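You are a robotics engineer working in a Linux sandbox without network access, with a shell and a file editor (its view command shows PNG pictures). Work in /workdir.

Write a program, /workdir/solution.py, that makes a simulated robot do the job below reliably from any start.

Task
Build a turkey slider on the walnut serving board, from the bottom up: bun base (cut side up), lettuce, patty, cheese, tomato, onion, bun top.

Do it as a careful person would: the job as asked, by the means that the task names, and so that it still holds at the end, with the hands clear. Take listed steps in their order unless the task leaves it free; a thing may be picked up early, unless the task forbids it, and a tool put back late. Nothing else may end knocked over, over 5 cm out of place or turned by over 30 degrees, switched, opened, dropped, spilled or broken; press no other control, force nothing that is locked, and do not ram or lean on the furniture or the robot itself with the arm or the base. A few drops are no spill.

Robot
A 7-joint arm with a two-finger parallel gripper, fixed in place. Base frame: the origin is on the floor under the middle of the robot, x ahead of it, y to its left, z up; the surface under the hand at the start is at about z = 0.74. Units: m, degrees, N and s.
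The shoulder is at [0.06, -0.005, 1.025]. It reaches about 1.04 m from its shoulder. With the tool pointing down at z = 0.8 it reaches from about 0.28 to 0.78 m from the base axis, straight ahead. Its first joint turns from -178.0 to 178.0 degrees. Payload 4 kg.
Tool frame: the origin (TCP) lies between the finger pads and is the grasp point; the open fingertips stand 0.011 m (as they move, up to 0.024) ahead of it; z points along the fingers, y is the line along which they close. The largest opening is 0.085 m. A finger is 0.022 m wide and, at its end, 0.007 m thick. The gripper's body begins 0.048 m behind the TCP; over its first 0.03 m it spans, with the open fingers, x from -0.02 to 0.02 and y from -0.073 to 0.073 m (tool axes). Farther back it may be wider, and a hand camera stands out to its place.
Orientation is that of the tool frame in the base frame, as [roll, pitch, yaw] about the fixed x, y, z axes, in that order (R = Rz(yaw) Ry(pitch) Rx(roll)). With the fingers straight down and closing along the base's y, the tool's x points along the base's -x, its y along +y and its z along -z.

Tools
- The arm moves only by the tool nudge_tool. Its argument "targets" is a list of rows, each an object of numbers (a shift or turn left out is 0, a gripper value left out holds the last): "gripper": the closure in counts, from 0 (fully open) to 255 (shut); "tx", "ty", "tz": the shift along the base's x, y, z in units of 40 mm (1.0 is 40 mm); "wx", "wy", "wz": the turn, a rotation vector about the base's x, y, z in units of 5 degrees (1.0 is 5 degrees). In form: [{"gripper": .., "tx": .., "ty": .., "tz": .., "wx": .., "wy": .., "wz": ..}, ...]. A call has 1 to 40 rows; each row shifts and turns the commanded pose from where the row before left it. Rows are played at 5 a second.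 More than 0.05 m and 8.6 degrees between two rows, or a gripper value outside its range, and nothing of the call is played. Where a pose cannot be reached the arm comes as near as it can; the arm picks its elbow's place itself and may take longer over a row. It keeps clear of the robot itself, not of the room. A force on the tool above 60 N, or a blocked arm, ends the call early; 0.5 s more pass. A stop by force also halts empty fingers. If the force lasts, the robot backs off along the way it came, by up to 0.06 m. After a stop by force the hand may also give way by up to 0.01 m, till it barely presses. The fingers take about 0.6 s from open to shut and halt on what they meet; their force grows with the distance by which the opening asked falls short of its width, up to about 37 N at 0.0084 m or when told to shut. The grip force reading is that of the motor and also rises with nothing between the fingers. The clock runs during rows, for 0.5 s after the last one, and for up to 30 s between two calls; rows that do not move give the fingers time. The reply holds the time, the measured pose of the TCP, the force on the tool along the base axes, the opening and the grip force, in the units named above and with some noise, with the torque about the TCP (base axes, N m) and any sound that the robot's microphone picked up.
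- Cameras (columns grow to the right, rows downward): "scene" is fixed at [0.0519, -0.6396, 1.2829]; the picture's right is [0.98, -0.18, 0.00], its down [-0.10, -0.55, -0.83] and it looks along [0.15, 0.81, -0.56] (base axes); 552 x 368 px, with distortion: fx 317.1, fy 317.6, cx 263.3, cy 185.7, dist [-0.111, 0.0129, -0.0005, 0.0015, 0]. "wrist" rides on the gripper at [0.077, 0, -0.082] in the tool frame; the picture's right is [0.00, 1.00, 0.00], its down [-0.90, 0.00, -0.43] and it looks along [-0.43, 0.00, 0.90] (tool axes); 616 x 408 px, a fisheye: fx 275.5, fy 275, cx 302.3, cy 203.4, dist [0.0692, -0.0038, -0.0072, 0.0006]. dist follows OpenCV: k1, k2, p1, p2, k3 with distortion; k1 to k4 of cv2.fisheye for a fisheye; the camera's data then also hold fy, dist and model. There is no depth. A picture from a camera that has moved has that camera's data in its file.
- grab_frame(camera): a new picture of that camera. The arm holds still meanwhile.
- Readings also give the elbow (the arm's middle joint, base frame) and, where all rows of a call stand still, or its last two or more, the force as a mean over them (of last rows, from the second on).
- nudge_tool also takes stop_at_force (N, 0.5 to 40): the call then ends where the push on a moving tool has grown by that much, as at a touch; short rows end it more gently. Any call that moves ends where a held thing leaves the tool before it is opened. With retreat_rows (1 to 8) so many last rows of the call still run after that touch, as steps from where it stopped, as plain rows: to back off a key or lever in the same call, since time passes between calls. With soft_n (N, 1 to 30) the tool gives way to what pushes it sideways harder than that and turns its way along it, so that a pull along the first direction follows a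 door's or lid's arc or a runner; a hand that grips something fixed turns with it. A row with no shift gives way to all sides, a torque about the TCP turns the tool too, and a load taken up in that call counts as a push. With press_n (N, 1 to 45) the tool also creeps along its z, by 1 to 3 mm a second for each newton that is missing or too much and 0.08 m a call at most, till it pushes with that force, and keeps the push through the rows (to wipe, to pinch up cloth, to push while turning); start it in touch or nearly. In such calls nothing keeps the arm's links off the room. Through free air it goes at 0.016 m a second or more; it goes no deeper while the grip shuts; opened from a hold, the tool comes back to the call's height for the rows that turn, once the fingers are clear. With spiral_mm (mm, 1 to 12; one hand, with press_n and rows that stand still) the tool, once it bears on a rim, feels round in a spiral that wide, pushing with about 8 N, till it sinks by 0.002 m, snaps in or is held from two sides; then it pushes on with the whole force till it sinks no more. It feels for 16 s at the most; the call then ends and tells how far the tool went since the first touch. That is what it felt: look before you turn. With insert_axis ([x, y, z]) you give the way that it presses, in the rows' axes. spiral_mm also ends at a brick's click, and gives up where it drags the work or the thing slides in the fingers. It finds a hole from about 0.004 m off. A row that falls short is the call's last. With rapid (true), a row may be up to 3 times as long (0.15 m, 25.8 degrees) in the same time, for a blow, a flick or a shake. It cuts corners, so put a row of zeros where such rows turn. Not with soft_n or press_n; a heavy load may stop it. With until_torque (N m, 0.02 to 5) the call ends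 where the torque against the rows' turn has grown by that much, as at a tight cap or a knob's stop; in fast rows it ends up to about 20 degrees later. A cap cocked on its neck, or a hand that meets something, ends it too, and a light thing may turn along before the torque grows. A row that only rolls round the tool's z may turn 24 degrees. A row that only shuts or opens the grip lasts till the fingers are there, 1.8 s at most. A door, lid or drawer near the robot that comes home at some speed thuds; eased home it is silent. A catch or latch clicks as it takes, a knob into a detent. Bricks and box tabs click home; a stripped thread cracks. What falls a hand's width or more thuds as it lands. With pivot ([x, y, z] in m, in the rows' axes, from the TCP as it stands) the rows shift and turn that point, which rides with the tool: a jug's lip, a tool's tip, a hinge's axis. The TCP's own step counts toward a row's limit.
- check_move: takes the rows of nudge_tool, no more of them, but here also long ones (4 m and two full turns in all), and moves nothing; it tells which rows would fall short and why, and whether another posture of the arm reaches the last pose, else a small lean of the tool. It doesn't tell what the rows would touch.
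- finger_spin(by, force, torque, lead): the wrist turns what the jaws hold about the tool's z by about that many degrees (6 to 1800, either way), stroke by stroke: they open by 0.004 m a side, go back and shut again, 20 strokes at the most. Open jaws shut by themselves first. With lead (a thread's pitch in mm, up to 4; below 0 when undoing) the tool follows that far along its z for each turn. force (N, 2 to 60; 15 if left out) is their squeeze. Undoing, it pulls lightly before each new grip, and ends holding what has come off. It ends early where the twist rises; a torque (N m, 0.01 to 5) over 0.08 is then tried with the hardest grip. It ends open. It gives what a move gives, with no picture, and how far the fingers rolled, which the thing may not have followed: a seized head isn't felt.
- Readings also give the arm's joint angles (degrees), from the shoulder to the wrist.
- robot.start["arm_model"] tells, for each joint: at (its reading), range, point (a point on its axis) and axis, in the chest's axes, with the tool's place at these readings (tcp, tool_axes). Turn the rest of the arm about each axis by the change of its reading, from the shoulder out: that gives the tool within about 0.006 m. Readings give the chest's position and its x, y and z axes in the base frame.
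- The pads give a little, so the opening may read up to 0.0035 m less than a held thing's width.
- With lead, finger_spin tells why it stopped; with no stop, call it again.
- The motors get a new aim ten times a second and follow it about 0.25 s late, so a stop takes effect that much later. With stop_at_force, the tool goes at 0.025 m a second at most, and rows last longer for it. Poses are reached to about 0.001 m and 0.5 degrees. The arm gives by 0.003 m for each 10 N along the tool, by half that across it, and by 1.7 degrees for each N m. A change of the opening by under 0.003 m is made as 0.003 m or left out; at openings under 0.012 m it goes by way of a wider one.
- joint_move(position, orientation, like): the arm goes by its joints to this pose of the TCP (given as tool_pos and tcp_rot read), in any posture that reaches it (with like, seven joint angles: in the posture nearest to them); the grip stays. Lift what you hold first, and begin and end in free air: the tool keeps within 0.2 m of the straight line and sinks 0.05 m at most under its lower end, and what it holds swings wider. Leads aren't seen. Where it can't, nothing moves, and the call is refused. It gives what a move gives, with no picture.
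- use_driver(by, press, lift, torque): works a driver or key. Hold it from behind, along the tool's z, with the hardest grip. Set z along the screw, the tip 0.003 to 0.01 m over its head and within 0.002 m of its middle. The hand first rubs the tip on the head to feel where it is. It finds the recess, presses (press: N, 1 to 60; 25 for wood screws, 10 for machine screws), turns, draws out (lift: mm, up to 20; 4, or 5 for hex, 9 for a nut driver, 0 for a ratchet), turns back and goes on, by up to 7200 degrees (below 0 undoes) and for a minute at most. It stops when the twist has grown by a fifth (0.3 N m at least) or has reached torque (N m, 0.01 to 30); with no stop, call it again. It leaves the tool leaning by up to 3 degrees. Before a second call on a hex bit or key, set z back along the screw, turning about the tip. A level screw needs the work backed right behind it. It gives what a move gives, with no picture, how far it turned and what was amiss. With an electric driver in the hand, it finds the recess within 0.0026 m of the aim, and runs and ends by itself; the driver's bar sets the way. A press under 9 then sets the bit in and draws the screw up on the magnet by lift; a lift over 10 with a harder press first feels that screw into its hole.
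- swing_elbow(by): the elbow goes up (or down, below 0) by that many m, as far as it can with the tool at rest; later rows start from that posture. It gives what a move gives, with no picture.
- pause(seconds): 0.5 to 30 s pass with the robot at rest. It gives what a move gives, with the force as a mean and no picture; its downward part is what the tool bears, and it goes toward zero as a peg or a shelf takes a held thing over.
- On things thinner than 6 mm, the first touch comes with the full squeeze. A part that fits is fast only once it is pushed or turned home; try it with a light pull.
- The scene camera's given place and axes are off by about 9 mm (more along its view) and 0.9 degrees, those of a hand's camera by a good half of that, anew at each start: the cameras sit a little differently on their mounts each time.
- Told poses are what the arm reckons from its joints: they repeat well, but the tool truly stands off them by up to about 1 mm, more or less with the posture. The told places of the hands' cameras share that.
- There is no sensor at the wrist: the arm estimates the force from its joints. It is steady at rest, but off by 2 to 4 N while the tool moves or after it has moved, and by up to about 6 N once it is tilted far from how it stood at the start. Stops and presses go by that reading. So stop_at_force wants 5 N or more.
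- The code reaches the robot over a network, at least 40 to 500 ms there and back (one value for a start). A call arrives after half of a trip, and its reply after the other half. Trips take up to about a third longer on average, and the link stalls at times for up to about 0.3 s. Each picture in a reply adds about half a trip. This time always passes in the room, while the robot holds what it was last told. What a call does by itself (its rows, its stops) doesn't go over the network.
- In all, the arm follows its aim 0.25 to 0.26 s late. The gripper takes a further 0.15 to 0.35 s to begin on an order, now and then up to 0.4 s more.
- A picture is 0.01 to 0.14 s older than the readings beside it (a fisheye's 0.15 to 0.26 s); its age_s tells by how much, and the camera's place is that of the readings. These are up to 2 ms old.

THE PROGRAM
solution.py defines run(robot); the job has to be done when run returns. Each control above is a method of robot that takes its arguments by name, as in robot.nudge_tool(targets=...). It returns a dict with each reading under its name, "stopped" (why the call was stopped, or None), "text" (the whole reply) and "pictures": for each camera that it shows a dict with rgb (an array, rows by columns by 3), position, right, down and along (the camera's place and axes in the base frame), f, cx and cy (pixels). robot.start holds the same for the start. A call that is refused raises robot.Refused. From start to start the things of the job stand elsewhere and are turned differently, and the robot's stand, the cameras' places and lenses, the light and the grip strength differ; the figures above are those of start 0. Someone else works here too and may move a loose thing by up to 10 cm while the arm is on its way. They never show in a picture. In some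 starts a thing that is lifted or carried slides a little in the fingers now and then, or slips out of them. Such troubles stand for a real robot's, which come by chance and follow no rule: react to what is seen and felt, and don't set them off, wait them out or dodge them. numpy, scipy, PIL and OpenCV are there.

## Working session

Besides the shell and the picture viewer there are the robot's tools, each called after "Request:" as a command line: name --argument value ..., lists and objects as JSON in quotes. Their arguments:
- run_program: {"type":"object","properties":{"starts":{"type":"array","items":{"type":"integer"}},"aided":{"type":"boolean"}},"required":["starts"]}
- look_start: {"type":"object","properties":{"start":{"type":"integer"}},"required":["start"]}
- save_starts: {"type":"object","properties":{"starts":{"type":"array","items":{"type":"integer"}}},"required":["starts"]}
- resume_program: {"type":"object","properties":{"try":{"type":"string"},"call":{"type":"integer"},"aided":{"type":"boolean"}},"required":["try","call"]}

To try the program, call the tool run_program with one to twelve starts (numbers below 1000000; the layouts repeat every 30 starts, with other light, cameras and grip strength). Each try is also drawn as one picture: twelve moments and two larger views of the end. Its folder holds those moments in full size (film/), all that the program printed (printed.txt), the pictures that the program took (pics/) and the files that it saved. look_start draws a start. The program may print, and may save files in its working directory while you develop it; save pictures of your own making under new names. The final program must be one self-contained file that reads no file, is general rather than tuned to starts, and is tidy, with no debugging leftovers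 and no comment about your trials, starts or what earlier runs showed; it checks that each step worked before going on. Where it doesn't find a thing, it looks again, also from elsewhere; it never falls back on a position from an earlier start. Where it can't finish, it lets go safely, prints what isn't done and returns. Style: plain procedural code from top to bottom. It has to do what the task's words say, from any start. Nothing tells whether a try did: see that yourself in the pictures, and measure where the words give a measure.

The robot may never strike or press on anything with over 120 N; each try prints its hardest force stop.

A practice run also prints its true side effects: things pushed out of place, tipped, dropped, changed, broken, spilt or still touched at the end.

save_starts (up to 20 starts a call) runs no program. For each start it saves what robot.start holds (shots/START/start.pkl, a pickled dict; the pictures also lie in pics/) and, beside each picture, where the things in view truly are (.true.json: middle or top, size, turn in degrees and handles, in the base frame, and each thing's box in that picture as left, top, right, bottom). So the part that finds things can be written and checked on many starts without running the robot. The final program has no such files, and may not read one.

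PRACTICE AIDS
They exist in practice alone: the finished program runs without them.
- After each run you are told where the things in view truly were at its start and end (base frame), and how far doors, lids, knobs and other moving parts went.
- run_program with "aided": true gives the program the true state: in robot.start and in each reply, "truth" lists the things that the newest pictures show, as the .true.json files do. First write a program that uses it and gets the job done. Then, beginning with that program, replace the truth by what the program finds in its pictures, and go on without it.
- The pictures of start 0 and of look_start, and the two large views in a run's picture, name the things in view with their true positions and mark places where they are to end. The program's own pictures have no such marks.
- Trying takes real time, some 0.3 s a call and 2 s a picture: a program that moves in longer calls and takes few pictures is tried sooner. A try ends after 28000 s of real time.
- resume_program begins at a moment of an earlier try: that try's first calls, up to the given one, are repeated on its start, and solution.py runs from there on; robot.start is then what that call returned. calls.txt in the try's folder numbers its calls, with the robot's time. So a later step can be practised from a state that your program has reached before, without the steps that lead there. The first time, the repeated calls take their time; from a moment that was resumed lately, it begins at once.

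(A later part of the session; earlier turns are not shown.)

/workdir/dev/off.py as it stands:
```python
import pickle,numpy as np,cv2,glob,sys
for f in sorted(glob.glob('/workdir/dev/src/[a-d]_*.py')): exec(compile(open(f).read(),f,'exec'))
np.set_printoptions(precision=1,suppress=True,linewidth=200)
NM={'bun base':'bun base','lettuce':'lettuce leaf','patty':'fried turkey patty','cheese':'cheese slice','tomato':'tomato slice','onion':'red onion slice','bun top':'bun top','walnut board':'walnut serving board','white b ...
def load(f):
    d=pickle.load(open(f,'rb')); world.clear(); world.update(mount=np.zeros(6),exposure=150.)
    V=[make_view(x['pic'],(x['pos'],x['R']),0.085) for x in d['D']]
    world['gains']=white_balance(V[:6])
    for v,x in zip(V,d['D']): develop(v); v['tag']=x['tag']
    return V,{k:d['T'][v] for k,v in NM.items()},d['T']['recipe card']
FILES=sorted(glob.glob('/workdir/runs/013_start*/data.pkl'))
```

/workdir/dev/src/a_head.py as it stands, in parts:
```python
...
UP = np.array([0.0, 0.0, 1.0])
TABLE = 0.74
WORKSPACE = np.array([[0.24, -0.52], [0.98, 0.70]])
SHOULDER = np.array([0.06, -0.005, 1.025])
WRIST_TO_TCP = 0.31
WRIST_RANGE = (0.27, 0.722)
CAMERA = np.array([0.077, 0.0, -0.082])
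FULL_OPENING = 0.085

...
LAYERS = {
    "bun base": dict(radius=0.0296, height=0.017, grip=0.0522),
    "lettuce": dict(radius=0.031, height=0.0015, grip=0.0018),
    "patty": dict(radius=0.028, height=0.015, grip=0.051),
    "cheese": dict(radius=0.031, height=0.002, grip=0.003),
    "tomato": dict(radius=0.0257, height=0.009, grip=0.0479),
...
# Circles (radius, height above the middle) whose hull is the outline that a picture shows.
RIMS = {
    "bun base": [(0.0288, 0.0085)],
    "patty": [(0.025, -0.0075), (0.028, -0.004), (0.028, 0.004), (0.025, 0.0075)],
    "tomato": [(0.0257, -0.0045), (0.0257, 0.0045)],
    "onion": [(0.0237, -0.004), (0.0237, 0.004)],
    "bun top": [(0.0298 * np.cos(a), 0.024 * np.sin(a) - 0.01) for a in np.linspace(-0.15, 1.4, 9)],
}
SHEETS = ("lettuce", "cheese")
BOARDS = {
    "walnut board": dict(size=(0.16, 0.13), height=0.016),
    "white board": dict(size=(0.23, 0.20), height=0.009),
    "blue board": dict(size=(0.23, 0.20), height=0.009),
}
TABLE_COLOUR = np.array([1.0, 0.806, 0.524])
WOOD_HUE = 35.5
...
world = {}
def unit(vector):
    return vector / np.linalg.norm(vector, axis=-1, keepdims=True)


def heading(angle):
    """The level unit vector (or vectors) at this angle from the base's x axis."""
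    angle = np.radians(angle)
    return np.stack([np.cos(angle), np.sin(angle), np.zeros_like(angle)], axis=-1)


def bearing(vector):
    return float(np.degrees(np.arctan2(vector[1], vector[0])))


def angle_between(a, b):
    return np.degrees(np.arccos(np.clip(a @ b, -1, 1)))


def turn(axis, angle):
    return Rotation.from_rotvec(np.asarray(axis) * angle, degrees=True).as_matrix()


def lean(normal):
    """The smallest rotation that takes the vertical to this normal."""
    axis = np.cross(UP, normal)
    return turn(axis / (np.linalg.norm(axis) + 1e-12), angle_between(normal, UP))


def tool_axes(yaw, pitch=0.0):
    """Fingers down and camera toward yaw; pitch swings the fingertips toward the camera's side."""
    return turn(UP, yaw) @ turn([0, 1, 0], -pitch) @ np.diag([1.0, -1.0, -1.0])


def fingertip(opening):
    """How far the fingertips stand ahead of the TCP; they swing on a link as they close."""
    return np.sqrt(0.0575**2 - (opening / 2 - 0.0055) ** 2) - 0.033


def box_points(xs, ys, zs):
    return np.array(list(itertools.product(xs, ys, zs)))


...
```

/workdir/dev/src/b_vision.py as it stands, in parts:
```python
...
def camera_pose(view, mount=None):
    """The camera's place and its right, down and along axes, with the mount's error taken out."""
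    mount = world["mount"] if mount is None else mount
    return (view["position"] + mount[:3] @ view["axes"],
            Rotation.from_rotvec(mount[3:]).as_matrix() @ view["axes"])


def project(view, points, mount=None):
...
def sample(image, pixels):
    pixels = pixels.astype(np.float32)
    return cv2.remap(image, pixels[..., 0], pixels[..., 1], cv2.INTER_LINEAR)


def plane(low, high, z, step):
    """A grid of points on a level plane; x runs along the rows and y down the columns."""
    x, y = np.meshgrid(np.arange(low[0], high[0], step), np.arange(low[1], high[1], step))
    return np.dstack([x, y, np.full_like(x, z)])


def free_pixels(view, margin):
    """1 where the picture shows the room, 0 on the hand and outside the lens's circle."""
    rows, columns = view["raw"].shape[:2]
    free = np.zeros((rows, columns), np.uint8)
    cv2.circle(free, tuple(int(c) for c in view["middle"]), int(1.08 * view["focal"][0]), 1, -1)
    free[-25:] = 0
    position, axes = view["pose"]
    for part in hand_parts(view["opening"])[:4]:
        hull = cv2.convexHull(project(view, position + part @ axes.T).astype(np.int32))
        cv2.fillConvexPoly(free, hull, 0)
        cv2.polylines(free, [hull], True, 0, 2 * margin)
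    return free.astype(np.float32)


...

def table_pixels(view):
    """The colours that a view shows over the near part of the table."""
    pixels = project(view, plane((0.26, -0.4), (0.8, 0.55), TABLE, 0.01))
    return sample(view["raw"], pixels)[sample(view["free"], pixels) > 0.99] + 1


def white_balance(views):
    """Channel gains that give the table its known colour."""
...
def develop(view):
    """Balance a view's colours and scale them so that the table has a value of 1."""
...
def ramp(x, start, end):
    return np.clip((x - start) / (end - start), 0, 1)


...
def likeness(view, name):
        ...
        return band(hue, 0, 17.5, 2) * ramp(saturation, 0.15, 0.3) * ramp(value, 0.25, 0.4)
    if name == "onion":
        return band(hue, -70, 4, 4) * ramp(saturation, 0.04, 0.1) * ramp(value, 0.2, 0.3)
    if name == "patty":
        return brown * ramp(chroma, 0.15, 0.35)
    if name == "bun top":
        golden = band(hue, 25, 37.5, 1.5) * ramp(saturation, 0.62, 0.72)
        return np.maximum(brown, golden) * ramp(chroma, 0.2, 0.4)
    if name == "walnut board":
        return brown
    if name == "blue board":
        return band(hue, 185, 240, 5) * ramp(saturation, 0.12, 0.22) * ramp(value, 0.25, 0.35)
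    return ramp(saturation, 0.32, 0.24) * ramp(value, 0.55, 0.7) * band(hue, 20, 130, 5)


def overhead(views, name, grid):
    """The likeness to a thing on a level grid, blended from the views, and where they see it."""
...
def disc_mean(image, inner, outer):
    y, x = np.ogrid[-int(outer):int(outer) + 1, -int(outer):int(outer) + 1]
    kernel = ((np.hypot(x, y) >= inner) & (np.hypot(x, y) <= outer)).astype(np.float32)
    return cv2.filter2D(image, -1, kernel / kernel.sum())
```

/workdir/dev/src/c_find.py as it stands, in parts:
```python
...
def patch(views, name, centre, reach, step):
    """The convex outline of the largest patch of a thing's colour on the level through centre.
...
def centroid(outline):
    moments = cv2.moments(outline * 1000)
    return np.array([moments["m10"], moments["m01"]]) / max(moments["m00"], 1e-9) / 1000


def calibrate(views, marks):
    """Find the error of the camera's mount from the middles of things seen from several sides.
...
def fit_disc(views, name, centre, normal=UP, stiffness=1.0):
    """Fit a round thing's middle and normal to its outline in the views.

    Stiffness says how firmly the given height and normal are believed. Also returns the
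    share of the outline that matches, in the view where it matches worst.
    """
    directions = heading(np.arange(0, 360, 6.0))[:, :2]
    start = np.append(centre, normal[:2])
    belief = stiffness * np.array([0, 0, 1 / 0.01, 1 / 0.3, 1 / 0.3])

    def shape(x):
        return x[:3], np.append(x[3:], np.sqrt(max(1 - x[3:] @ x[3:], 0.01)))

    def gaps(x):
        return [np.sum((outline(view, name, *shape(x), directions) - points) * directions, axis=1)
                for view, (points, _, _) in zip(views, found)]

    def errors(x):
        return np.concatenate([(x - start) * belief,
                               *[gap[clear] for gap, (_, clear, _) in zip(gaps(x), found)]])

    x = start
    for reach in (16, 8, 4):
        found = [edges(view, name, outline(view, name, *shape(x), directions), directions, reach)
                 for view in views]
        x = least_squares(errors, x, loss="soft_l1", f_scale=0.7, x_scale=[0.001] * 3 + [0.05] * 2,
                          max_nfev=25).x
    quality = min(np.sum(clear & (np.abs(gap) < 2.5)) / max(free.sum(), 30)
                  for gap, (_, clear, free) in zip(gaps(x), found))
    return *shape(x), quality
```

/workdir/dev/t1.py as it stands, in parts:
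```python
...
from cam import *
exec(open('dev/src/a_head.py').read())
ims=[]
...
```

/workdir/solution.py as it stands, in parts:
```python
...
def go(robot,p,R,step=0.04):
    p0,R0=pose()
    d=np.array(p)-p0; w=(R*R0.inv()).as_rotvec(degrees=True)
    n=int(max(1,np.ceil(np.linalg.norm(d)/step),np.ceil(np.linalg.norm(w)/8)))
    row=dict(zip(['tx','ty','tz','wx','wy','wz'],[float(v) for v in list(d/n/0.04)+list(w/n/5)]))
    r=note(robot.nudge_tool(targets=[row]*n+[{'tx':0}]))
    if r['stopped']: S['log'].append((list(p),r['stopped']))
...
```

View /workdir/dev/s.png

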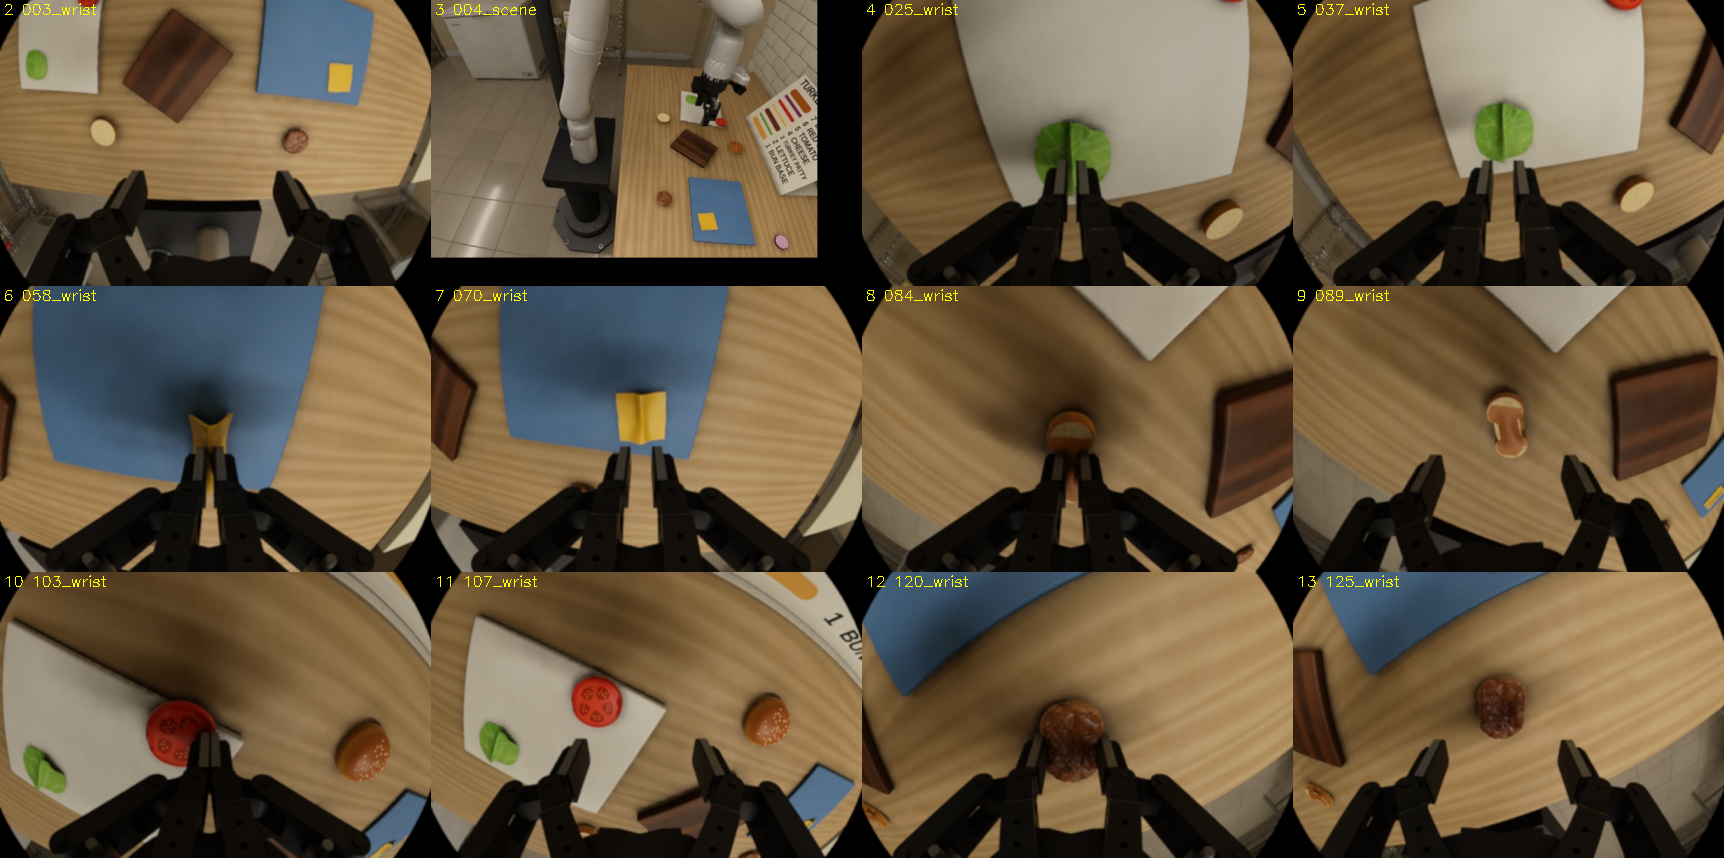

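```bash
cd /workdir; sed -n '/^def run/,$p' runs/011_start10/solution.py | head -90; cut -c1-200 runs/012_start10/log.txt | head -30
```

```text
def run(robot):
    f=open('log.txt','w'); 
    global print
    print=lambda *a: (f.write(' '.join(map(str,a))+'\n'),f.flush())
    note(robot.start,'start')
    key=round(robot.start['tool_pos'][1],2)
    spread={0.32:0,0.19:1,0.07:0,-0.09:1}[key]
    home(robot); snap(robot); snap(robot,'scene')
    B=np.array(S['T']['walnut serving board']['centre']); top=0.756
    def azi(c): return np.degrees(np.arctan2(c[1],c[0]-0.06))
    for name,D,H,sq in (('bun base',0.0592,0.017,0.007),('lettuce leaf',0,0.0015,0),('fried turkey patty',0.055,0.015,0.004),('cheese slice',0,0.002,0),('tomato slice',0.0514,0.009,0.0035),('red onion slice',0.0473,0.008,0.0035),('bun top',0.0596,0.028,0.007)):
        print('ITEM',name)
        t=S['T'][name]; c=np.array(t['centre']); hi=max(0.85,top+0.06)
        rr=np.hypot(c[0]-0.06,c[1]); tilt=np.degrees(np.arcsin(max(0,rr-0.70)/0.31))
        if D:
            R=out(azi(c),tilt); R2=out(azi(B),tilt); z=t['top_z']-H
            a=R.as_matrix()[:,2]; lift=0.002+0.011*np.sin(np.radians(tilt))
            p=np.array([c[0],c[1],z+lift])-a*tip(D-sq)
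            go(robot,[p[0],p[1],hi],R,g=cnt(D+0.018)); snap(robot)
            go(robot,p+[0,0,0.012],R,step=0.015); go(robot,p,R,step=0.004,tag='down')
            grip(robot,cnt(D-sq),'grip')
            go(robot,[p[0],p[1],hi],R,step=0.015,tag='lift'); snap(robot); show(name)
            q=np.array([B[0],B[1],top+lift+0.001])-R2.as_matrix()[:,2]*tip(D-sq)
            go(robot,[q[0],q[1],hi],R2,step=0.02,tag='over'); snap(robot); show(name)
            go(robot,q+[0,0,0.015],R2,step=0.01); go(robot,q,R2,step=0.003,tag='set'); snap(robot); show(name)
            grip(robot,cnt(D+0.016),'open')
            go(robot,[q[0],q[1],hi+0.03],R2,step=0.015); snap(robot); snap(robot,'scene'); show(name)
        else:
            k=np.array(t['own_corners']); e=k[1]-k[0]
            az=(np.degrees(np.arctan2(e[1],e[0]))-azi(c)+45)%90-45+azi(c); R=out(az); R2=out(azi(B)); w=0.029
            q=c[:2]+0.05*np.array([np.cos(np.radians(az)),np.sin(np.radians(az))])
            go(robot,[*q,hi],R,g=cnt(w)); go(robot,[*q,0.778],R,step=0.015)
            r=go(robot,[*q,0.765],R,step=0.0007,tag='touch',stop_at_force=5); z=r['tool_pos'][2]
            go(robot,[*q,z+0.012],R); go(robot,[*c[:2],z+0.012],R); go(robot,[*c[:2],z+0.005],R,tag='pre'); 
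            w1=0.004 if 'lett' in name else 0.007
            d=(z+H-0.002-pose()[0][2])/0.04
            note(robot.nudge_tool(targets=[{'tz':d/4}]*4+[{'gripper':cnt(w1)}]+[{'tz':0.05}]*2+[{'tz':0.25}]*5),'pinch')
            go(robot,[*c[:2],hi],R,tag='lift'); snap(robot); show(name)
            go(robot,[*B[:2],hi],R2,step=0.02,tag='over'); snap(robot); show(name)
            q=np.array([B[0],B[1],top+H+0.0243+(0.002 if not spread else -0.001)])
            go(robot,q+[0,0,0.01],R2,step=0.005); go(robot,q,R2,step=0.003,tag='set'); snap(robot); show(name)
            grip(robot,cnt(0.034),'open')
            go(robot,[q[0],q[1],hi+0.03],R2,step=0.015); snap(robot); snap(robot,'scene'); show(name)
        top+=H
    go(robot,[B[0],B[1],0.95],out(azi(B)))
    go(robot,[B[0]-0.1,B[1],0.86],out(90,0)); snap(robot)
    for n in S['T']:
        if 'corners' in S['T'][n]: show(n)
start t 0.0 [0.4386, 0.3213, 0.984] [180.0, 0.0, -179.9] F [0.0, 0.0, 0.0] w 0.0853 ff 0.1 
home t 7.6 [0.4497, -0.0001, 1.0003] [-179.9, 0.1, -0.1] F [-2.3, -1.0, 1.2] w 0.0853 ff 0.1 
ITEM lettuce leaf 0.005
touch t 17.1 [0.5951, 0.3595, 0.7728] [-179.9, 0.0, -19.1] F [-1.0, 1.3, 1.4] w 0.0296 ff 0.4 stopped in row 14: the force on the tool changed by as much 
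pre t 20.5 [0.5467, 0.3754, 0.7777] [179.9, -0.1, -18.6] F [0.1, -0.1, 1.4] w 0.0296 ff 0.0 
pinch t 27.8 [0.5478, 0.3757, 0.7973] [179.9, 0.0, -18.6] F [-0.9, 1.2, -1.0] w 0.0052 ff 0.1 
wait t 29.4 [0.5474, 0.3757, 0.7962] [179.9, 0.1, -18.6] F [-0.5, 0.9, -0.9] w 0.0052 ff 0.0 
wait t 31.1 [0.5474, 0.3757, 0.7963] [179.9, 0.1, -18.6] F [-0.6, 0.8, -0.9] w 0.0052 ff 0.1 
wait t 32.7 [0.5474, 0.3757, 0.7963] [179.9, 0.1, -18.6] F [-0.6, 0.7, -0.9] w 0.0052 ff 0.1 
wait t 34.4 [0.5474, 0.3757, 0.7963] [179.9, 0.1, -18.6] F [-0.5, 0.8, -0.8] w 0.0052 ff 0.2 
wait t 36.0 [0.5474, 0.3757, 0.7963] [179.9, 0.1, -18.6] F [-0.6, 0.9, -0.9] w 0.0052 ff 0.1 
wait t 37.7 [0.5474, 0.3757, 0.7962] [179.9, 0.1, -18.6] F [-0.5, 0.8, -0.8] w 0.0052 ff 0.1 
wait t 39.4 [0.5474, 0.3757, 0.7963] [179.9, 0.1, -18.6] F [-0.6, 0.8, -1.1] w 0.0052 ff 0.1 
wait t 41.0 [0.5474, 0.3757, 0.7963] [179.9, 0.1, -18.6] F [-0.4, 0.8, -0.8] w 0.0052 ff 0.1 
      lettuce leaf [0.544, 0.376, 0.752] top 0.759 open 0.97 sides [52. 48. 49. 47.] z [0.75  0.75  0.752 0.75 ]
mv t 42.7 [0.5468, 0.416, 0.8031] [179.8, 0.0, -18.6] F [1.0, -0.1, -0.2] w 0.0052 ff 0.0 
mv t 44.3 [0.5473, 0.3766, 0.8031] [-179.7, 0.2, -18.7] F [-1.4, -0.5, 0.6] w 0.0052 ff 0.0 
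mv t 45.7 [0.5471, 0.4156, 0.8025] [179.9, 0.0, -18.7] F [-0.7, -0.5, 0.4] w 0.0052 ff 0.1 
mv t 47.0 [0.5466, 0.3751, 0.8029] [180.0, 0.0, -18.8] F [0.6, 2.5, 1.0] w 0.0052 ff 0.0 
mv t 48.4 [0.547, 0.417, 0.8029] [180.0, -0.1, -18.8] F [0.5, -0.8, 0.6] w 0.0052 ff 0.0 
mv t 49.9 [0.5476, 0.3757, 0.8027] [-179.9, -0.1, -18.8] F [0.3, 0.4, 1.3] w 0.0052 ff 0.1 
open t 53.8 [0.5467, 0.3759, 0.7788] [180.0, -0.1, -18.8] F [-0.1, -0.4, 0.3] w 0.014 ff 0.0 
      lettuce leaf [0.545, 0.377, 0.752] top 0.759 open 0.98 sides [52. 48. 49. 47.] z [0.75  0.75  0.752 0.75 ]
ITEM cheese slice 0.007
touch t 66.5 [0.5514, -0.2438, 0.7728] [-180.0, 0.2, 4.2] F [1.2, -0.9, 0.6] w 0.0291 ff 0.1 stopped in row 12: the force on the tool changed by as much 
pre t 69.9 [0.501, -0.2479, 0.7782] [179.9, 0.1, 4.1] F [-0.1, 0.0, 0.3] w 0.0291 ff 0.1 
pinch t 73.1 [0.5009, -0.247, 0.7969] [179.9, -0.2, 4.2] F [-1.8, -1.3, 0.6] w 0.0044 ff 2.5 
wait t 74.8 [0.5009, -0.2472, 0.7966] [179.9, -0.1, 4.2] F [-1.9, -1.3, 0.7] w 0.0044 ff 2.1 
wait t 76.4 [0.5009, -0.2472, 0.7966] [179.9, -0.1, 4.2] F [-1.9, -1.2, 0.5] w 0.0044 ff 2.7 
wait t 78.1 [0.5009, -0.2472, 0.7966] [179.9, -0.1, 4.2] F [-1.7, -1.2, 0.6] w 0.0044 ff 2.1 
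```

```bash
cd /workdir; python3 - <<'E'
s=open('dev/src/a_head.py').read()
a=s.index('RIMS = {'); b=s.index('SHEETS = (')
s=s[:a]+'''RIMS = {
    "bun base": [(0.0285, 0.008)],
    "patty": [(0.0226, -0.0075), (0.027, -0.004), (0.027, 0.004), (0.0226, 0.0075)],
    "tomato": [(0.0243, -0.0045), (0.0254, -0.002), (0.0254, 0.002), (0.0243, 0.0045)],
    "onion": [(0.021, -0.004), (0.023, -0.002), (0.0235, 0.002), (0.0227, 0.004)],
    "bun top": [(0.028, -0.014), (0.03, -0.009), (0.0286, -0.003), (0.026, 0.003),
                (0.0215, 0.0085), (0.011, 0.0125)],
}
'''+s[b:]
open('dev/src/a_head.py','w').write(s)
s=open('dev/src/c_find.py').read()
s=s.replace("start = np.append(centre, normal[:2])","start = np.concatenate([centre, normal[:2], [0]])")
s=s.replace("belief = stiffness * np.array([0, 0, 1 / 0.01, 1 / 0.3, 1 / 0.3])","belief = np.array([0, 0, 100 * stiffness, 3 * stiffness, 3 * stiffness, 2])")
s=s.replace("np.append(x[3:], np.sqrt(max(1 - x[3:] @ x[3:], 0.01)))","unit(np.append(x[3:5], np.sqrt(max(1 - x[3:5] @ x[3:5], 0.01))))")
s=s.replace("* directions, axis=1)\n                for view","* directions, axis=1)\n                + x[5] for view")
s=s.replace("x_scale=[0.001] * 3 + [0.05] * 2,\n                          max_nfev=25","max_nfev=25,\n                          x_scale=[0.001, 0.001, 0.001, 0.05, 0.05, 1]")
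open('dev/src/c_find.py','w').write(s)
E
timeout 200 python3 dev/t5.py patty tomato onion "bun top" | awk '/err/{for(i=1;i<=NF;i++) if($i=="err") printf "%s/%s ",$(i+1),$(i+3); next}{print}'
cat > dev/t7.py <<'E'
exec(open('dev/off.py').read())
M=pickle.load(open('dev/mounts.pkl','rb'))
old=likeness
def likeness(view,name):
    h,s,v=view['hsv']
    if name=='c': return s*v
    if name=='seed':
        k=np.ones((5,5)); g=view['rgb'][...,1]
        return ramp(cv2.morphologyEx(h,cv2.MORPH_TOPHAT,k),1,4)*ramp(cv2.morphologyEx(g,cv2.MORPH_TOPHAT,k),0.03,0.12)
    if name=='r': return v/np.maximum(cv2.blur(v*(np.abs(h-36)<3),(91,91)),1e-3)*cv2.blur(1.0*(np.abs(h-36)<3),(91,91)).astype(np.float32)
for f in FILES:
    V,T,card=load(f); world['mount']=M[f]; o=f[-12:-9]
    for key in ('c','seed'):
        for n in ('patty','bun top'):
            c=np.array(T[n]['centre']); g=plane(c-0.013,c+0.013,c[2]+0.008,0.001); o+='  %s %.3f'%(key,overhead(V[:6],key,g)[0].mean())
    print(o)
E
timeout 200 python3 dev/t7.py
```

```text
patty
3.5/0.87 4.5/0.95 1.5/0.95 2.1/0.95 1.3/0.90 5.3/0.90 5.1/0.92 4.7/0.87 5.0/0.90 4.1/0.87 3.1/0.97 3.8/0.95    mean [ 0.2 -0.5 -0.4] sd [0.9 0.7 0.4]
tomato
0.6/1.00 1.7/0.83 1.7/0.93 2.4/0.95 0.8/0.93 1.7/0.92 2.1/0.88 1.3/0.85 1.1/0.88 1.5/0.72 1.6/1.00 3.0/0.97    mean [ 0.6 -0.3  0.6] sd [0.7 0.5 1. ]
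onion
0.9/1.00 1.1/0.92 2.4/1.00 2.6/0.75 0.5/0.63 3.0/0.90 3.2/0.77 0.6/0.93 4.4/0.97 1.2/1.00 2.7/1.00 2.3/1.00    mean [ 0.2 -0.3  0.3] sd [0.8 0.6 0.8]
bun top
6.4/0.88 1.5/0.97 2.4/0.85 5.0/0.98 3.0/0.95 1.5/0.93 0.2/0.98 2.7/0.88 1.4/0.85 8.3/0.97 1.6/0.87 0.4/0.98    mean [ 0.4 -0.4  2.8] sd [1.1 0.8 1.1]
120  c 0.499  c 0.735  seed 0.005  seed 0.055
121  c 0.478  c 0.194  seed 0.002  seed 0.009
125  c 0.507  c 0.735  seed 0.007  seed 0.046
128  c 0.488  c 0.583  seed 0.005  seed 0.043
132  c 0.489  c 0.723  seed 0.001  seed 0.028
135  c 0.455  c 0.679  seed 0.009  seed 0.052
136  c 0.438  c 0.682  seed 0.017  seed 0.094
138  c 0.464  c 0.712  seed 0.011  seed 0.102
139  c 0.506  c 0.661  seed 0.002  seed 0.054
140  c 0.465  c 0.739  seed 0.014  seed 0.109
144  c 0.482  c 0.705  seed 0.002  seed 0.031
146  c 0.458  c 0.773  seed 0.007  seed 0.066
```

```bash
cd /workdir; python3 - <<'E'
s=open('dev/src/a_head.py').read()
a=s.index('def box_points')
s=s[:a]+'''def box_points(xs, ys, zs, spacing):
    """A lattice that fills the box between these limits."""
    ticks = [np.linspace(a, b, int(np.ceil(abs(b - a) / spacing)) + 1) for a, b in (xs, ys, zs)]
    return np.array(list(itertools.product(*ticks)))


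def hand_parts(opening):
    """Points in the tool frame: pad and knuckle of each finger, then the body and the camera."""
    tip, parts = fingertip(opening), []
    for side in (-1, 1):
        inner = side * opening / 2
        parts.append(np.vstack([
            box_points((-0.011, 0.011), (inner, inner + side * thick), (tip - back,) * 2, 0.008)
            for back, thick in ((0, 0.007), (0.018, 0.011), (0.038, 0.018))]))
        parts.append(box_points((-0.02, 0.02), (inner - side * 0.006, inner + side * 0.032),
                                (tip - 0.042, -0.06), 0.025))
    parts.append(box_points((-0.038, 0.038), (-0.073, 0.073), (-0.07, -0.15), 0.04))
    parts.append(box_points((0.06, 0.105), (-0.03, 0.03), (-0.068, -0.125), 0.03))
    return parts
'''
s=s.replace('''TABLE_COLOUR =''','''CARD_RISE, CARD_HEIGHT = 1.9, 0.27
TABLE_COLOUR =''')
open('dev/src/a_head.py','w').write(s)

s=open('dev/src/b_vision.py').read()
a=s.index('def free_pixels'); b=s.index('def table_pixels')
s=s[:a]+'''def free_pixels(view):
    """1 where the picture may show food or boards; 0 on the hand, the card and the lens's rim."""
    free = np.zeros(view["raw"].shape[:2], np.uint8)
    cv2.circle(free, tuple(int(c) for c in view["middle"]), int(1.08 * view["focal"][0]), 1, -1)
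    free[-25:] = 0
    position, axes = view["pose"]
    for part in hand_parts(view["opening"])[:4]:
        hull = cv2.convexHull(project(view, position + part @ axes.T).astype(np.int32))
        cv2.fillConvexPoly(free, hull, 0)
        cv2.polylines(free, [hull], True, 0, 6 if world["mount"].any() else 50)
    if world["card"]:
        (left, right), back = world["card"]["foot"], world["card"]["back"]
        slope = CARD_HEIGHT * (UP + back / CARD_RISE)
        corners = [left, right, right + slope, left + slope, left]
        border = np.vstack([np.linspace(a, b, 20) for a, b in zip(corners, corners[1:])])
        cv2.fillPoly(free, [project(view, border).astype(np.int32)], 0)
    return free.astype(np.float32)


def make_view(picture, pose, opening):
    view = dict(position=np.array(picture["position"]), pose=pose, opening=opening,
                axes=np.array([picture["right"], picture["down"], picture["along"]]),
                focal=np.array([picture["f"], picture["fy"]]), dist=np.array(picture["dist"]),
                middle=np.array([picture["cx"], picture["cy"]]),
                raw=cv2.GaussianBlur(picture["rgb"].astype(np.float32), (0, 0), 0.7))
    view["free"] = free_pixels(view)
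    return view


'''+s[b:]
s=s.replace('''    if name == "walnut board":''','''    if name == "sesame":
        yellower, brighter = (cv2.morphologyEx(image, cv2.MORPH_TOPHAT, np.ones((5, 5)))
                              for image in (hue, view["rgb"][..., 1]))
        return ramp(yellower, 1, 4) * ramp(brighter, 0.03, 0.12)
    if name == "walnut board":''')
open('dev/src/b_vision.py','w').write(s)
E
cat >> dev/src/c_find.py <<'E'


def fit_sheet(views, name, centre):
    """A sheet's middle, the direction of its sides and how much of it shows, or None.

    The height is triangulated if there are several views, else taken from centre.
    """
    outlines = [patch([view], name, centre, 0.06, 0.0007) for view in views]
    if any(found is None or found[1] > 0.1 for found in outlines):
        return None
    middles = [np.append(centroid(found[0]), centre[2]) for found in outlines]
    if len(views) > 1:
        rays = [unit(middle - camera_pose(view)[0]) for middle, view in zip(middles, views)]
        across = [np.eye(3) - np.outer(ray, ray) for ray in rays]
        middles = [np.linalg.solve(sum(across), sum(a @ m for a, m in zip(across, middles)))]
    share = np.mean([cv2.contourArea(found[0]) for found in outlines]) / (
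        np.pi * LAYERS[name]["radius"] ** 2)
    return middles[0], cv2.minAreaRect(outlines[-1][0] * 1000)[2], share


def spot(views, name, low, high, z, avoid=()):
    """Where between two corners a round patch of a layer's colour stands out most, and how well."""
    step = 0.002
    radius = LAYERS[name]["radius"] / step
    grid = plane(low[:2] - 0.05, high[:2] + 0.05, z, step)
    match = overhead(views, name, grid)[0]
    score = disc_mean(match, 0, 0.95 * radius) - disc_mean(match, 1.1 * radius, 1.5 * radius)
    score[np.any((grid[..., :2] < low[:2]) | (grid[..., :2] > high[:2]), axis=-1)] = -1
    for place in avoid:
        score[np.linalg.norm(grid[..., :2] - place[:2], axis=-1) < 0.035] = -1
    best = np.unravel_index(np.argmax(score), score.shape)
    return grid[best], float(score[best])


def beyond_edge(points, centre, yaw, size):
    """How far points lie outside a rectangle; negative inside it."""
    local = (points[..., :2] - centre[:2]) @ turn(UP, yaw)[:2, :2]
    return np.max(np.abs(local) - np.array(size) / 2, axis=-1)


def find_board(views, name, low, high):
    """Match a board's rectangle to the views; returns its middle and yaw, or None."""
    size, top = BOARDS[name]["size"], TABLE + BOARDS[name]["height"]
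    grid = plane(low[:2], high[:2], top, 0.005)
    match, seen = overhead(views, name, grid)
    match = (2 * match - 1) * seen
    best = (0.0, None)
    for yaw in range(0, 180, 4):
        edge = beyond_edge(plane((-0.18, -0.18), (0.181, 0.181), 0, 0.005), np.zeros(2), yaw, size)
        inside, around = edge < 0, (edge >= 0) & (edge < 0.02)
        score = cv2.filter2D(match, -1, np.float32(inside / inside.sum() - around / around.sum()),
                             borderType=cv2.BORDER_CONSTANT)
        if score.max() > best[0]:
            best = (score.max(), [*grid.reshape(-1, 3)[np.argmax(score), :2], yaw])
    if best[0] < 0.9:
        return None
    grid = plane(np.array(best[1][:2]) - 0.17, np.array(best[1][:2]) + 0.17, top, 0.0015)
    match, seen = overhead(views, name, grid)
    border = seen & (np.abs(beyond_edge(grid, best[1], best[1][2], size)) < 0.012)

    def errors(x):
        return ramp(beyond_edge(grid[border], x, x[2], size), 0.004, -0.002) - match[border]

    x = least_squares(errors, best[1], x_scale=[0.001, 0.001, 1]).x
    return dict(centre=np.array([x[0], x[1], top]), yaw=x[2])


def find_card(views):
    """The foot of the recipe card: the long near edge of the white patch behind the boards."""
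    grid = plane((0.55, WORKSPACE[0, 1]), WORKSPACE[1], TABLE, 0.003)
    white = overhead(views, "white board", grid)[0] > 0.5
    for name, board in world["boards"].items():
        white &= beyond_edge(grid, board["centre"], board["yaw"], BOARDS[name]["size"]) > 0.015
    white = cv2.morphologyEx(white.astype(np.uint8), cv2.MORPH_OPEN, np.ones((2, 2)))
    best = (0.2, None)
    for contour in cv2.findContours(white, cv2.RETR_EXTERNAL, cv2.CHAIN_APPROX_SIMPLE)[0]:
        hull = cv2.approxPolyDP(cv2.convexHull(contour), 3, True)[:, 0]
        corners = grid[hull[:, 1], hull[:, 0]]
        for a, b in zip(corners, np.roll(corners, 1, axis=0)):
            if abs(a[1] - b[1]) > max(best[0], abs(a[0] - b[0])):
                back = unit(np.cross(a - b, UP)) * np.sign(a[1] - b[1])
                if (corners.mean(axis=0) - a) @ back > 0.02:
                    best = (abs(a[1] - b[1]), dict(foot=(a, b), back=back))
    return best[1]


def map_boards(views):
    """Find the boards and the card. The stack is taken to go wherever its board goes."""
    before = world["boards"].get("walnut board")
    for name in BOARDS:
        board = find_board(views, name, *WORKSPACE)
        if board:
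            world["boards"][name] = board
    if before:
        shift = world["boards"]["walnut board"]["centre"] - before["centre"]
        for name in world["stack"] if np.linalg.norm(shift) > 0.008 else ():
            world["things"][name]["centre"] += shift
    world["card"] = world["card"] or find_card(views)
    for view in views:
        view["free"] = free_pixels(view)


def map_food(views):
    """Find roughly where each layer that is not yet on the stack lies."""
    loose = [name for name in LAYERS if name not in world["stack"]]
    stack = [world["things"][name]["centre"] for name in world["stack"][-1:]]
    found = {}
    for name in loose:
        avoid = world["mistakes"][name] + (stack if name != loose[0] else [])
        if name == "bun top" and "patty" in found:
            avoid = avoid + [found["patty"]]
        centre, score = spot(views, name, *WORKSPACE, TABLE + 0.015, avoid)
        world["things"].pop(name, None)
        if score > 0.3:
            found[name] = centre
    if "patty" in found and "bun top" in found:
        def seeds(centre):
            return overhead(views, "sesame", plane(centre - 0.013, centre + 0.013, centre[2], 0.001))[0].mean()

        found["patty"], found["bun top"] = sorted((found["patty"], found["bun top"]), key=seeds)
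    for name, centre in found.items():
        centre[2] = ground(centre, 0.01, loose) + LAYERS[name]["height"] / 2
        world["things"][name] = dict(centre=centre, normal=UP)
E
cat > dev/src/d_plan.py <<'E'


# ---------------------------------------------------------------- planning

def ground(points, margin, skip=()):
    """The height of the highest thing within a margin of each point, leaving out some layers."""
    height = np.full(points.shape[:-1], TABLE)
    for name, board in world["boards"].items():
        over = beyond_edge(points, board["centre"], board["yaw"], BOARDS[name]["size"]) < margin
        height = np.maximum(height, over * board["centre"][2])
    for name, thing in world["things"].items():
        if name not in skip:
            radius = LAYERS[name]["radius"]
            offset = points[..., :2] - thing["centre"][:2]
            top = thing["centre"][2] + LAYERS[name]["height"] / 2 + radius * np.hypot(*thing["normal"][:2])
            height = np.maximum(height, (np.linalg.norm(offset, axis=-1) < radius + margin) * top)
    if world["card"]:
        (left, right), back = world["card"]["foot"], world["card"]["back"]
        depth = (points - left) @ back + margin + 0.012
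        aside = np.abs((points - (left + right) / 2) @ unit(left - right))
        over = aside < np.linalg.norm(left - right) / 2 + margin + 0.015
        height = np.maximum(height, TABLE + over * np.minimum(depth * CARD_RISE, CARD_HEIGHT))
    return height


def hand_points(*openings):
    """Points on the hand at these openings and on what it holds, in the tool frame."""
    points = [part for opening in openings for part in hand_parts(opening)]
    if world["held"]:
        name, centre, normal = (world["held"][key] for key in ("name", "centre", "normal"))
        drop = 0.015 if name in SHEETS else LAYERS[name]["height"] / 2
        rim = LAYERS[name]["radius"] * heading(np.arange(0, 360, 30.0)) @ lean(normal).T
        points.append(centre - drop * normal + rim)
    return np.vstack(points)


def clearance(poses, points, margin, skip=()):
    """The least height of these tool points over the things under them, in any of the poses."""
    placed = np.vstack([position + points @ axes.T for position, axes in poses])
    return np.min(placed[:, 2] - ground(placed, margin, skip))


def reachable(pose):
    wrist = pose[0] - WRIST_TO_TCP * pose[1][:, 2]
    return WRIST_RANGE[0] < np.linalg.norm(wrist - SHOULDER) < WRIST_RANGE[1]


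def backed_off(pose, distance):
    return pose[0] - distance * pose[1][:, 2], pose[1]


def raised(pose, height):
    return pose[0] + height * UP, pose[1]


def blend(start, end, fractions):
    """Poses between two poses. The yaw never crosses 180 degrees, where the wrist's range ends."""
    normals = [-pose[1][:, 2] for pose in (start, end)]
    yaws = [bearing(lean(n).T @ pose[1][:, 0]) for n, pose in zip(normals, (start, end))]
    return [(start[0] + f * (end[0] - start[0]),
             lean(unit(normals[0] + f * (normals[1] - normals[0])))
             @ tool_axes(yaws[0] + f * (yaws[1] - yaws[0]))) for f in fractions]


def route(start, end, points):
    """The lowest and straightest way between two poses that stays clear and within reach."""
    room = min(0.02, clearance([start, end], points, 0.015) - 0.002)
    for pull, lift in itertools.product((0, 0.05, 0.1, 0.2), (None, 0, 0.02, 0.04, 0.07, 0.11)):
        corners = [end]
        if lift is not None:
            top = max(start[0][2], end[0][2]) + lift
            corners[:0] = [(np.array([max(p[0] - pull, min(p[0], 0.45)), p[1], top]), axes)
                           for p, axes in (start, end)]
        poses = [pose for a, b in zip([start] + corners, corners)
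                 for pose in blend(a, b, np.linspace(0.05, 1, 20))]
        if all(map(reachable, poses[4:])) and clearance(poses, points, 0.015) >= room:
            return corners
    return None


def viewpoints(target, side):
    """Poses that show a place from the left or the right, the most slanted first."""
    outward, points = bearing(target - SHOULDER), hand_points(FULL_OPENING)
    for (roll, aside), distance, pitch in itertools.product(
            ((22, 22), (10, 25), (0, 15), (0, 5)), (0.21, 0.26), (0, 10, 20, 30, -10, 40, -20)):
        axes = turn(heading(outward), -side * roll) @ tool_axes(outward, pitch)
        ray = axes @ unit(np.array([-0.17, side * np.tan(np.radians(aside)), 1]))
        pose = (target - distance * ray - axes @ CAMERA, axes)
        if reachable(pose) and clearance([pose], points, 0.02) > 0.025:
            yield pose


def stack_top():
    """The point on which the next layer is to lie."""
    top = world["boards"]["walnut board"]["centre"].copy()
    if world["stack"]:
        top[:2] = world["things"]["bun base"]["centre"][:2]
    return top + UP * sum(LAYERS[name]["height"] for name in world["stack"])


def hand_pose(name, bottom, normal, yaw, pitch):
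    """The pose in which the fingers hold a layer whose underside has this middle and normal."""
    axes = lean(normal) @ tool_axes(yaw, pitch)
    slant = np.sin(np.radians(pitch))
    tips = bottom + (0.0015 + 0.011 * abs(slant)) * normal
    if name not in SHEETS:
        tips = tips + np.clip(0.016 * slant, -0.004, 0.004) * lean(normal) @ heading(yaw)
    return tips - fingertip(LAYERS[name]["grip"]) * axes[:, 2], axes


def openings(name):
    """The openings with which a layer is approached, held and let go."""
    if name in SHEETS:
        return 0.029, LAYERS[name]["grip"], 0.013
    width = 2 * LAYERS[name]["radius"]
    return width + 0.016, LAYERS[name]["grip"], width + 0.01


def placing_yaw(name, bottom, pitch):
    """The yaw nearest to straight outward in which a layer can be set down here, or None."""
    points = np.vstack([part for opening in openings(name)[1:] for part in hand_parts(opening)])
    for offset in sorted(range(-100, 101, 10), key=abs):
        yaw = bearing(bottom - SHOULDER) + offset
        poses = [raised(hand_pose(name, bottom, UP, yaw, pitch), h) for h in (0, 0.04, 0.08)]
        if all(map(reachable, poses)) and clearance(poses, points, 0.004, [name]) > 0:
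            return yaw
    return None


def plan_grasp(name, shunned):
    """The yaw and pitch that grip a layer most squarely, with room for the hand, or None."""
    thing = world["things"][name]
    bottom = thing["centre"] - thing["normal"] * LAYERS[name]["height"] / 2
    points, outward = hand_points(*openings(name)[:2]), bearing(bottom - SHOULDER)
    first = (thing["yaw"] - outward) % 10 if name in SHEETS else 0
    best = (np.inf, None)
    for pitch in sorted(range(-30, 46, 3), key=abs):
        if abs(pitch) >= best[0] or placing_yaw(name, stack_top(), pitch) is None:
            continue
        for yaw in outward + first + np.arange(-100, 100, 10):
            pose = hand_pose(name, bottom, thing["normal"], yaw, pitch)
            poses = [pose, backed_off(pose, 0.03), backed_off(pose, HOVER), raised(pose, 0.04)]
            cost = abs(pitch) + 0.04 * abs(yaw - outward) + 50 * abs(pose[1][2, 1])
            cost += sum(8 for other in shunned if abs((yaw - other + 90) % 180 - 90) < 25)
            if name in SHEETS:
                cost += 0.4 * abs((yaw - thing["yaw"] + 45) % 90 - 45)
            if cost >= best[0] or not all(map(reachable, poses)):
                continue
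            gaps = [clearance(poses, points, margin, [name]) for margin in (0.002, 0.006)]
            cost += 8 * (gaps[1] < 0) + 8000 * max(0, 0.0005 - gaps[0])
            if gaps[0] > -0.003 and cost < best[0]:
                best = (cost, (yaw, pitch))
    return best[1]


def free_place(name, pitch):
    """The nearest bare place on the table on which the held layer can be set down."""
    places = plane((0.36, -0.35), (0.75, 0.5), TABLE, 0.02).reshape(-1, 3)
    places = places[ground(places, 0.06, [name]) == TABLE]
    for place in sorted(places, key=lambda p: np.linalg.norm(p - current_pose()[0])):
        if placing_yaw(name, place, pitch) is not None:
            return place
    return None
E
sed -i 's/^FULL_OPENING = 0.085/FULL_OPENING = 0.085\nHOVER = 0.075/' dev/src/a_head.py
cat > dev/src/e_move.py <<'E'


# ---------------------------------------------------------------- moving

def current_pose():
    reading = world["reading"]
    return (np.array(reading["tool_pos"]),
            Rotation.from_euler("xyz", reading["tcp_rot"], degrees=True).as_matrix())


def counts(opening):
    return int(round(255 * (1 - opening / FULL_OPENING)))


def play(robot, rows, **options):
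    """Play rows; True if nothing stopped them."""
    for first in range(0, len(rows), 40):
        world["reading"] = robot.nudge_tool(targets=rows[first:first + 40], **options)
        if world["reading"]["stopped"]:
            return False
    return True


def rows_along(start, end, step):
    """Rows that ease from one pose to another, moving by about step at the most."""
    swing = sum(angle_between(start[1][:, k], end[1][:, k]) for k in (0, 2))
    count = int(np.ceil(1.5 * max(np.linalg.norm(end[0] - start[0]) / step, swing / 7, 0.1)))
    even = np.linspace(0, 1, count + 1)
    poses = blend(start, end, even**2 * (3 - 2 * even))
    rows = []
    for (p0, a0), (p1, a1) in zip(poses, poses[1:]):
        values = [*(p1 - p0) / 0.04, *Rotation.from_matrix(a1 @ a0.T).as_rotvec(degrees=True) / 5]
        rows.append(dict(zip(("tx", "ty", "tz", "wx", "wy", "wz"), map(float, values))))
    return rows


def move(robot, corners, step, opening=None, **options):
    """Go through these poses in straight lines; True if the tool got to the last one."""
    rows = [] if opening is None else [{"gripper": counts(opening)}]
    for start, end in zip([current_pose()] + corners, corners):
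        rows += rows_along(start, end, step) + [{"tz": 0.0}]
    return play(robot, rows, **options) and np.linalg.norm(current_pose()[0] - corners[-1][0]) < 0.005


def set_grip(robot, opening):
    play(robot, [{"gripper": counts(opening)}] * 3)


def reset_posture(robot):
    """Go by the joints to a high pose with the elbow up and the camera facing outward."""
    x, y, z = current_pose()[0]
    if z < 0.95:
        move(robot, [(np.array([min(x, 0.65), y, 0.95]), current_pose()[1])], 0.03)
    yaw = bearing(np.array([0.45, y]))
    world["reading"] = robot.joint_move(position=[0.45, float(y), 1.02], orientation=[180, -15, yaw],
                                        like=[yaw, 15, 0, 95, 0, 70, 0])


def travel(robot, pose, opening=None):
    """Go to a pose by a clear way, slowly if something is held; True on arrival."""
    points = hand_points(world["reading"]["grip_width"], opening or world["reading"]["grip_width"])
    corners = route(current_pose(), pose, points)
    if corners is None:
        return False
    return move(robot, corners, 0.02 if world["held"] else 0.045, opening)


def look(robot):
    picture = robot.grab_frame(camera="wrist")["pictures"]["wrist"]
    view = make_view(picture, current_pose(), world["reading"]["grip_width"])
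    if world["gains"] is not None:
        develop(view)
    return view


def look_from(robot, poses):
    """A view from the first of these poses that the hand gets to, or None."""
    for pose in itertools.islice(poses, 4):
        if travel(robot, pose, FULL_OPENING):
            return look(robot)
    return None
E
cat > dev/src/f_task.py <<'E'


# ---------------------------------------------------------------- the job

def survey(robot):
    """Look the table over from above and map it; each survey looks from other places."""
    reset_posture(robot)
    shift = (0, 0.06, -0.06)[world["surveys"] % 3]
    world["surveys"] += 1
    places = [(0.42, -0.24), (0.42, 0.08), (0.42, 0.40), (0.66, 0.38), (0.66, 0.08), (0.66, -0.22)]
    if current_pose()[0][1] > 0.08:
        places = places[2::-1] + places[:2:-1]
    views = []
    for x, y in places:
        position = np.array([x - abs(shift) / 2, y + shift / 2, 1.0])
        axes = tool_axes(bearing(position) / 2 + 300 * shift, 22)
        move(robot, [(position, axes)], 0.045, FULL_OPENING)
        views.append(look(robot))
    if world["gains"] is None:
        world["gains"] = white_balance(views)
        for view in views:
            develop(view)
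    map_boards(views)
    if "walnut board" not in world["boards"]:
        return
    map_food(views)
    if not world["mount"].any():
        calibrate_camera(robot, views)
        map_boards(views)
        map_food(views)


def calibrate_camera(robot, views):
    """Look at the handiest brightly coloured thing from several sides and correct the mount."""
    marks = {name: world["things"][name]["centre"] for name in ("cheese", "lettuce", "tomato", "onion")
             if name in world["things"]}
    if not marks:
        return
    mark = min(marks.values(), key=lambda centre: abs(np.linalg.norm(centre - SHOULDER) - 0.55))
    views = list(views)
    for yaw, height, aside in ((-85, 0.16, 0.0), (-30, 0.2, 0.35), (30, 0.16, -0.35), (85, 0.2, 0.0)):
        poses = []
        for pitch in (0, 15, 30):
            axes = tool_axes(bearing(mark - SHOULDER) + yaw, pitch)
            poses.append((mark - axes @ (CAMERA + height * np.array([-0.3, aside, 1])), axes))
        points = hand_points(FULL_OPENING)
        views.append(look_from(robot, [pose for pose in poses if reachable(pose)
                                       and clearance([pose], points, 0.025) > 0.025]))
    world["card"] = None
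    calibrate([view for view in views if view], marks)
    for view in filter(None, views):
        view["free"] = free_pixels(view)


def settle(name, centre, normal):
    """Lay a layer exactly on its support if it was seen lying about level on it."""
    half = LAYERS[name]["height"] / 2
    ring = centre + 0.5 * LAYERS[name]["radius"] * heading(np.arange(0, 360, 30.0))
    levels = ground(ring, 0, [name])
    flat = np.ptp(levels) == 0
    if name in SHEETS or angle_between(normal, UP) < (10 if flat else 6):
        level = min(levels, key=lambda z: abs(z + half - centre[2]))
        if abs(level + half - centre[2]) < (0.009 if name in SHEETS else 0.0035):
            return np.append(centre[:2], level + half), UP
    return centre, normal


def measure(name, views):
    """Fit a layer to close views and note its pose; False if it is not where it was thought."""
    thing, height = world["things"][name], LAYERS[name]["height"]
    face = UP * height / 2 * (name == "bun base")
    centre = thing["centre"]
    centre, score = spot(views, name, centre - 0.02, centre + 0.02, (centre + face)[2])
    centre = centre - face
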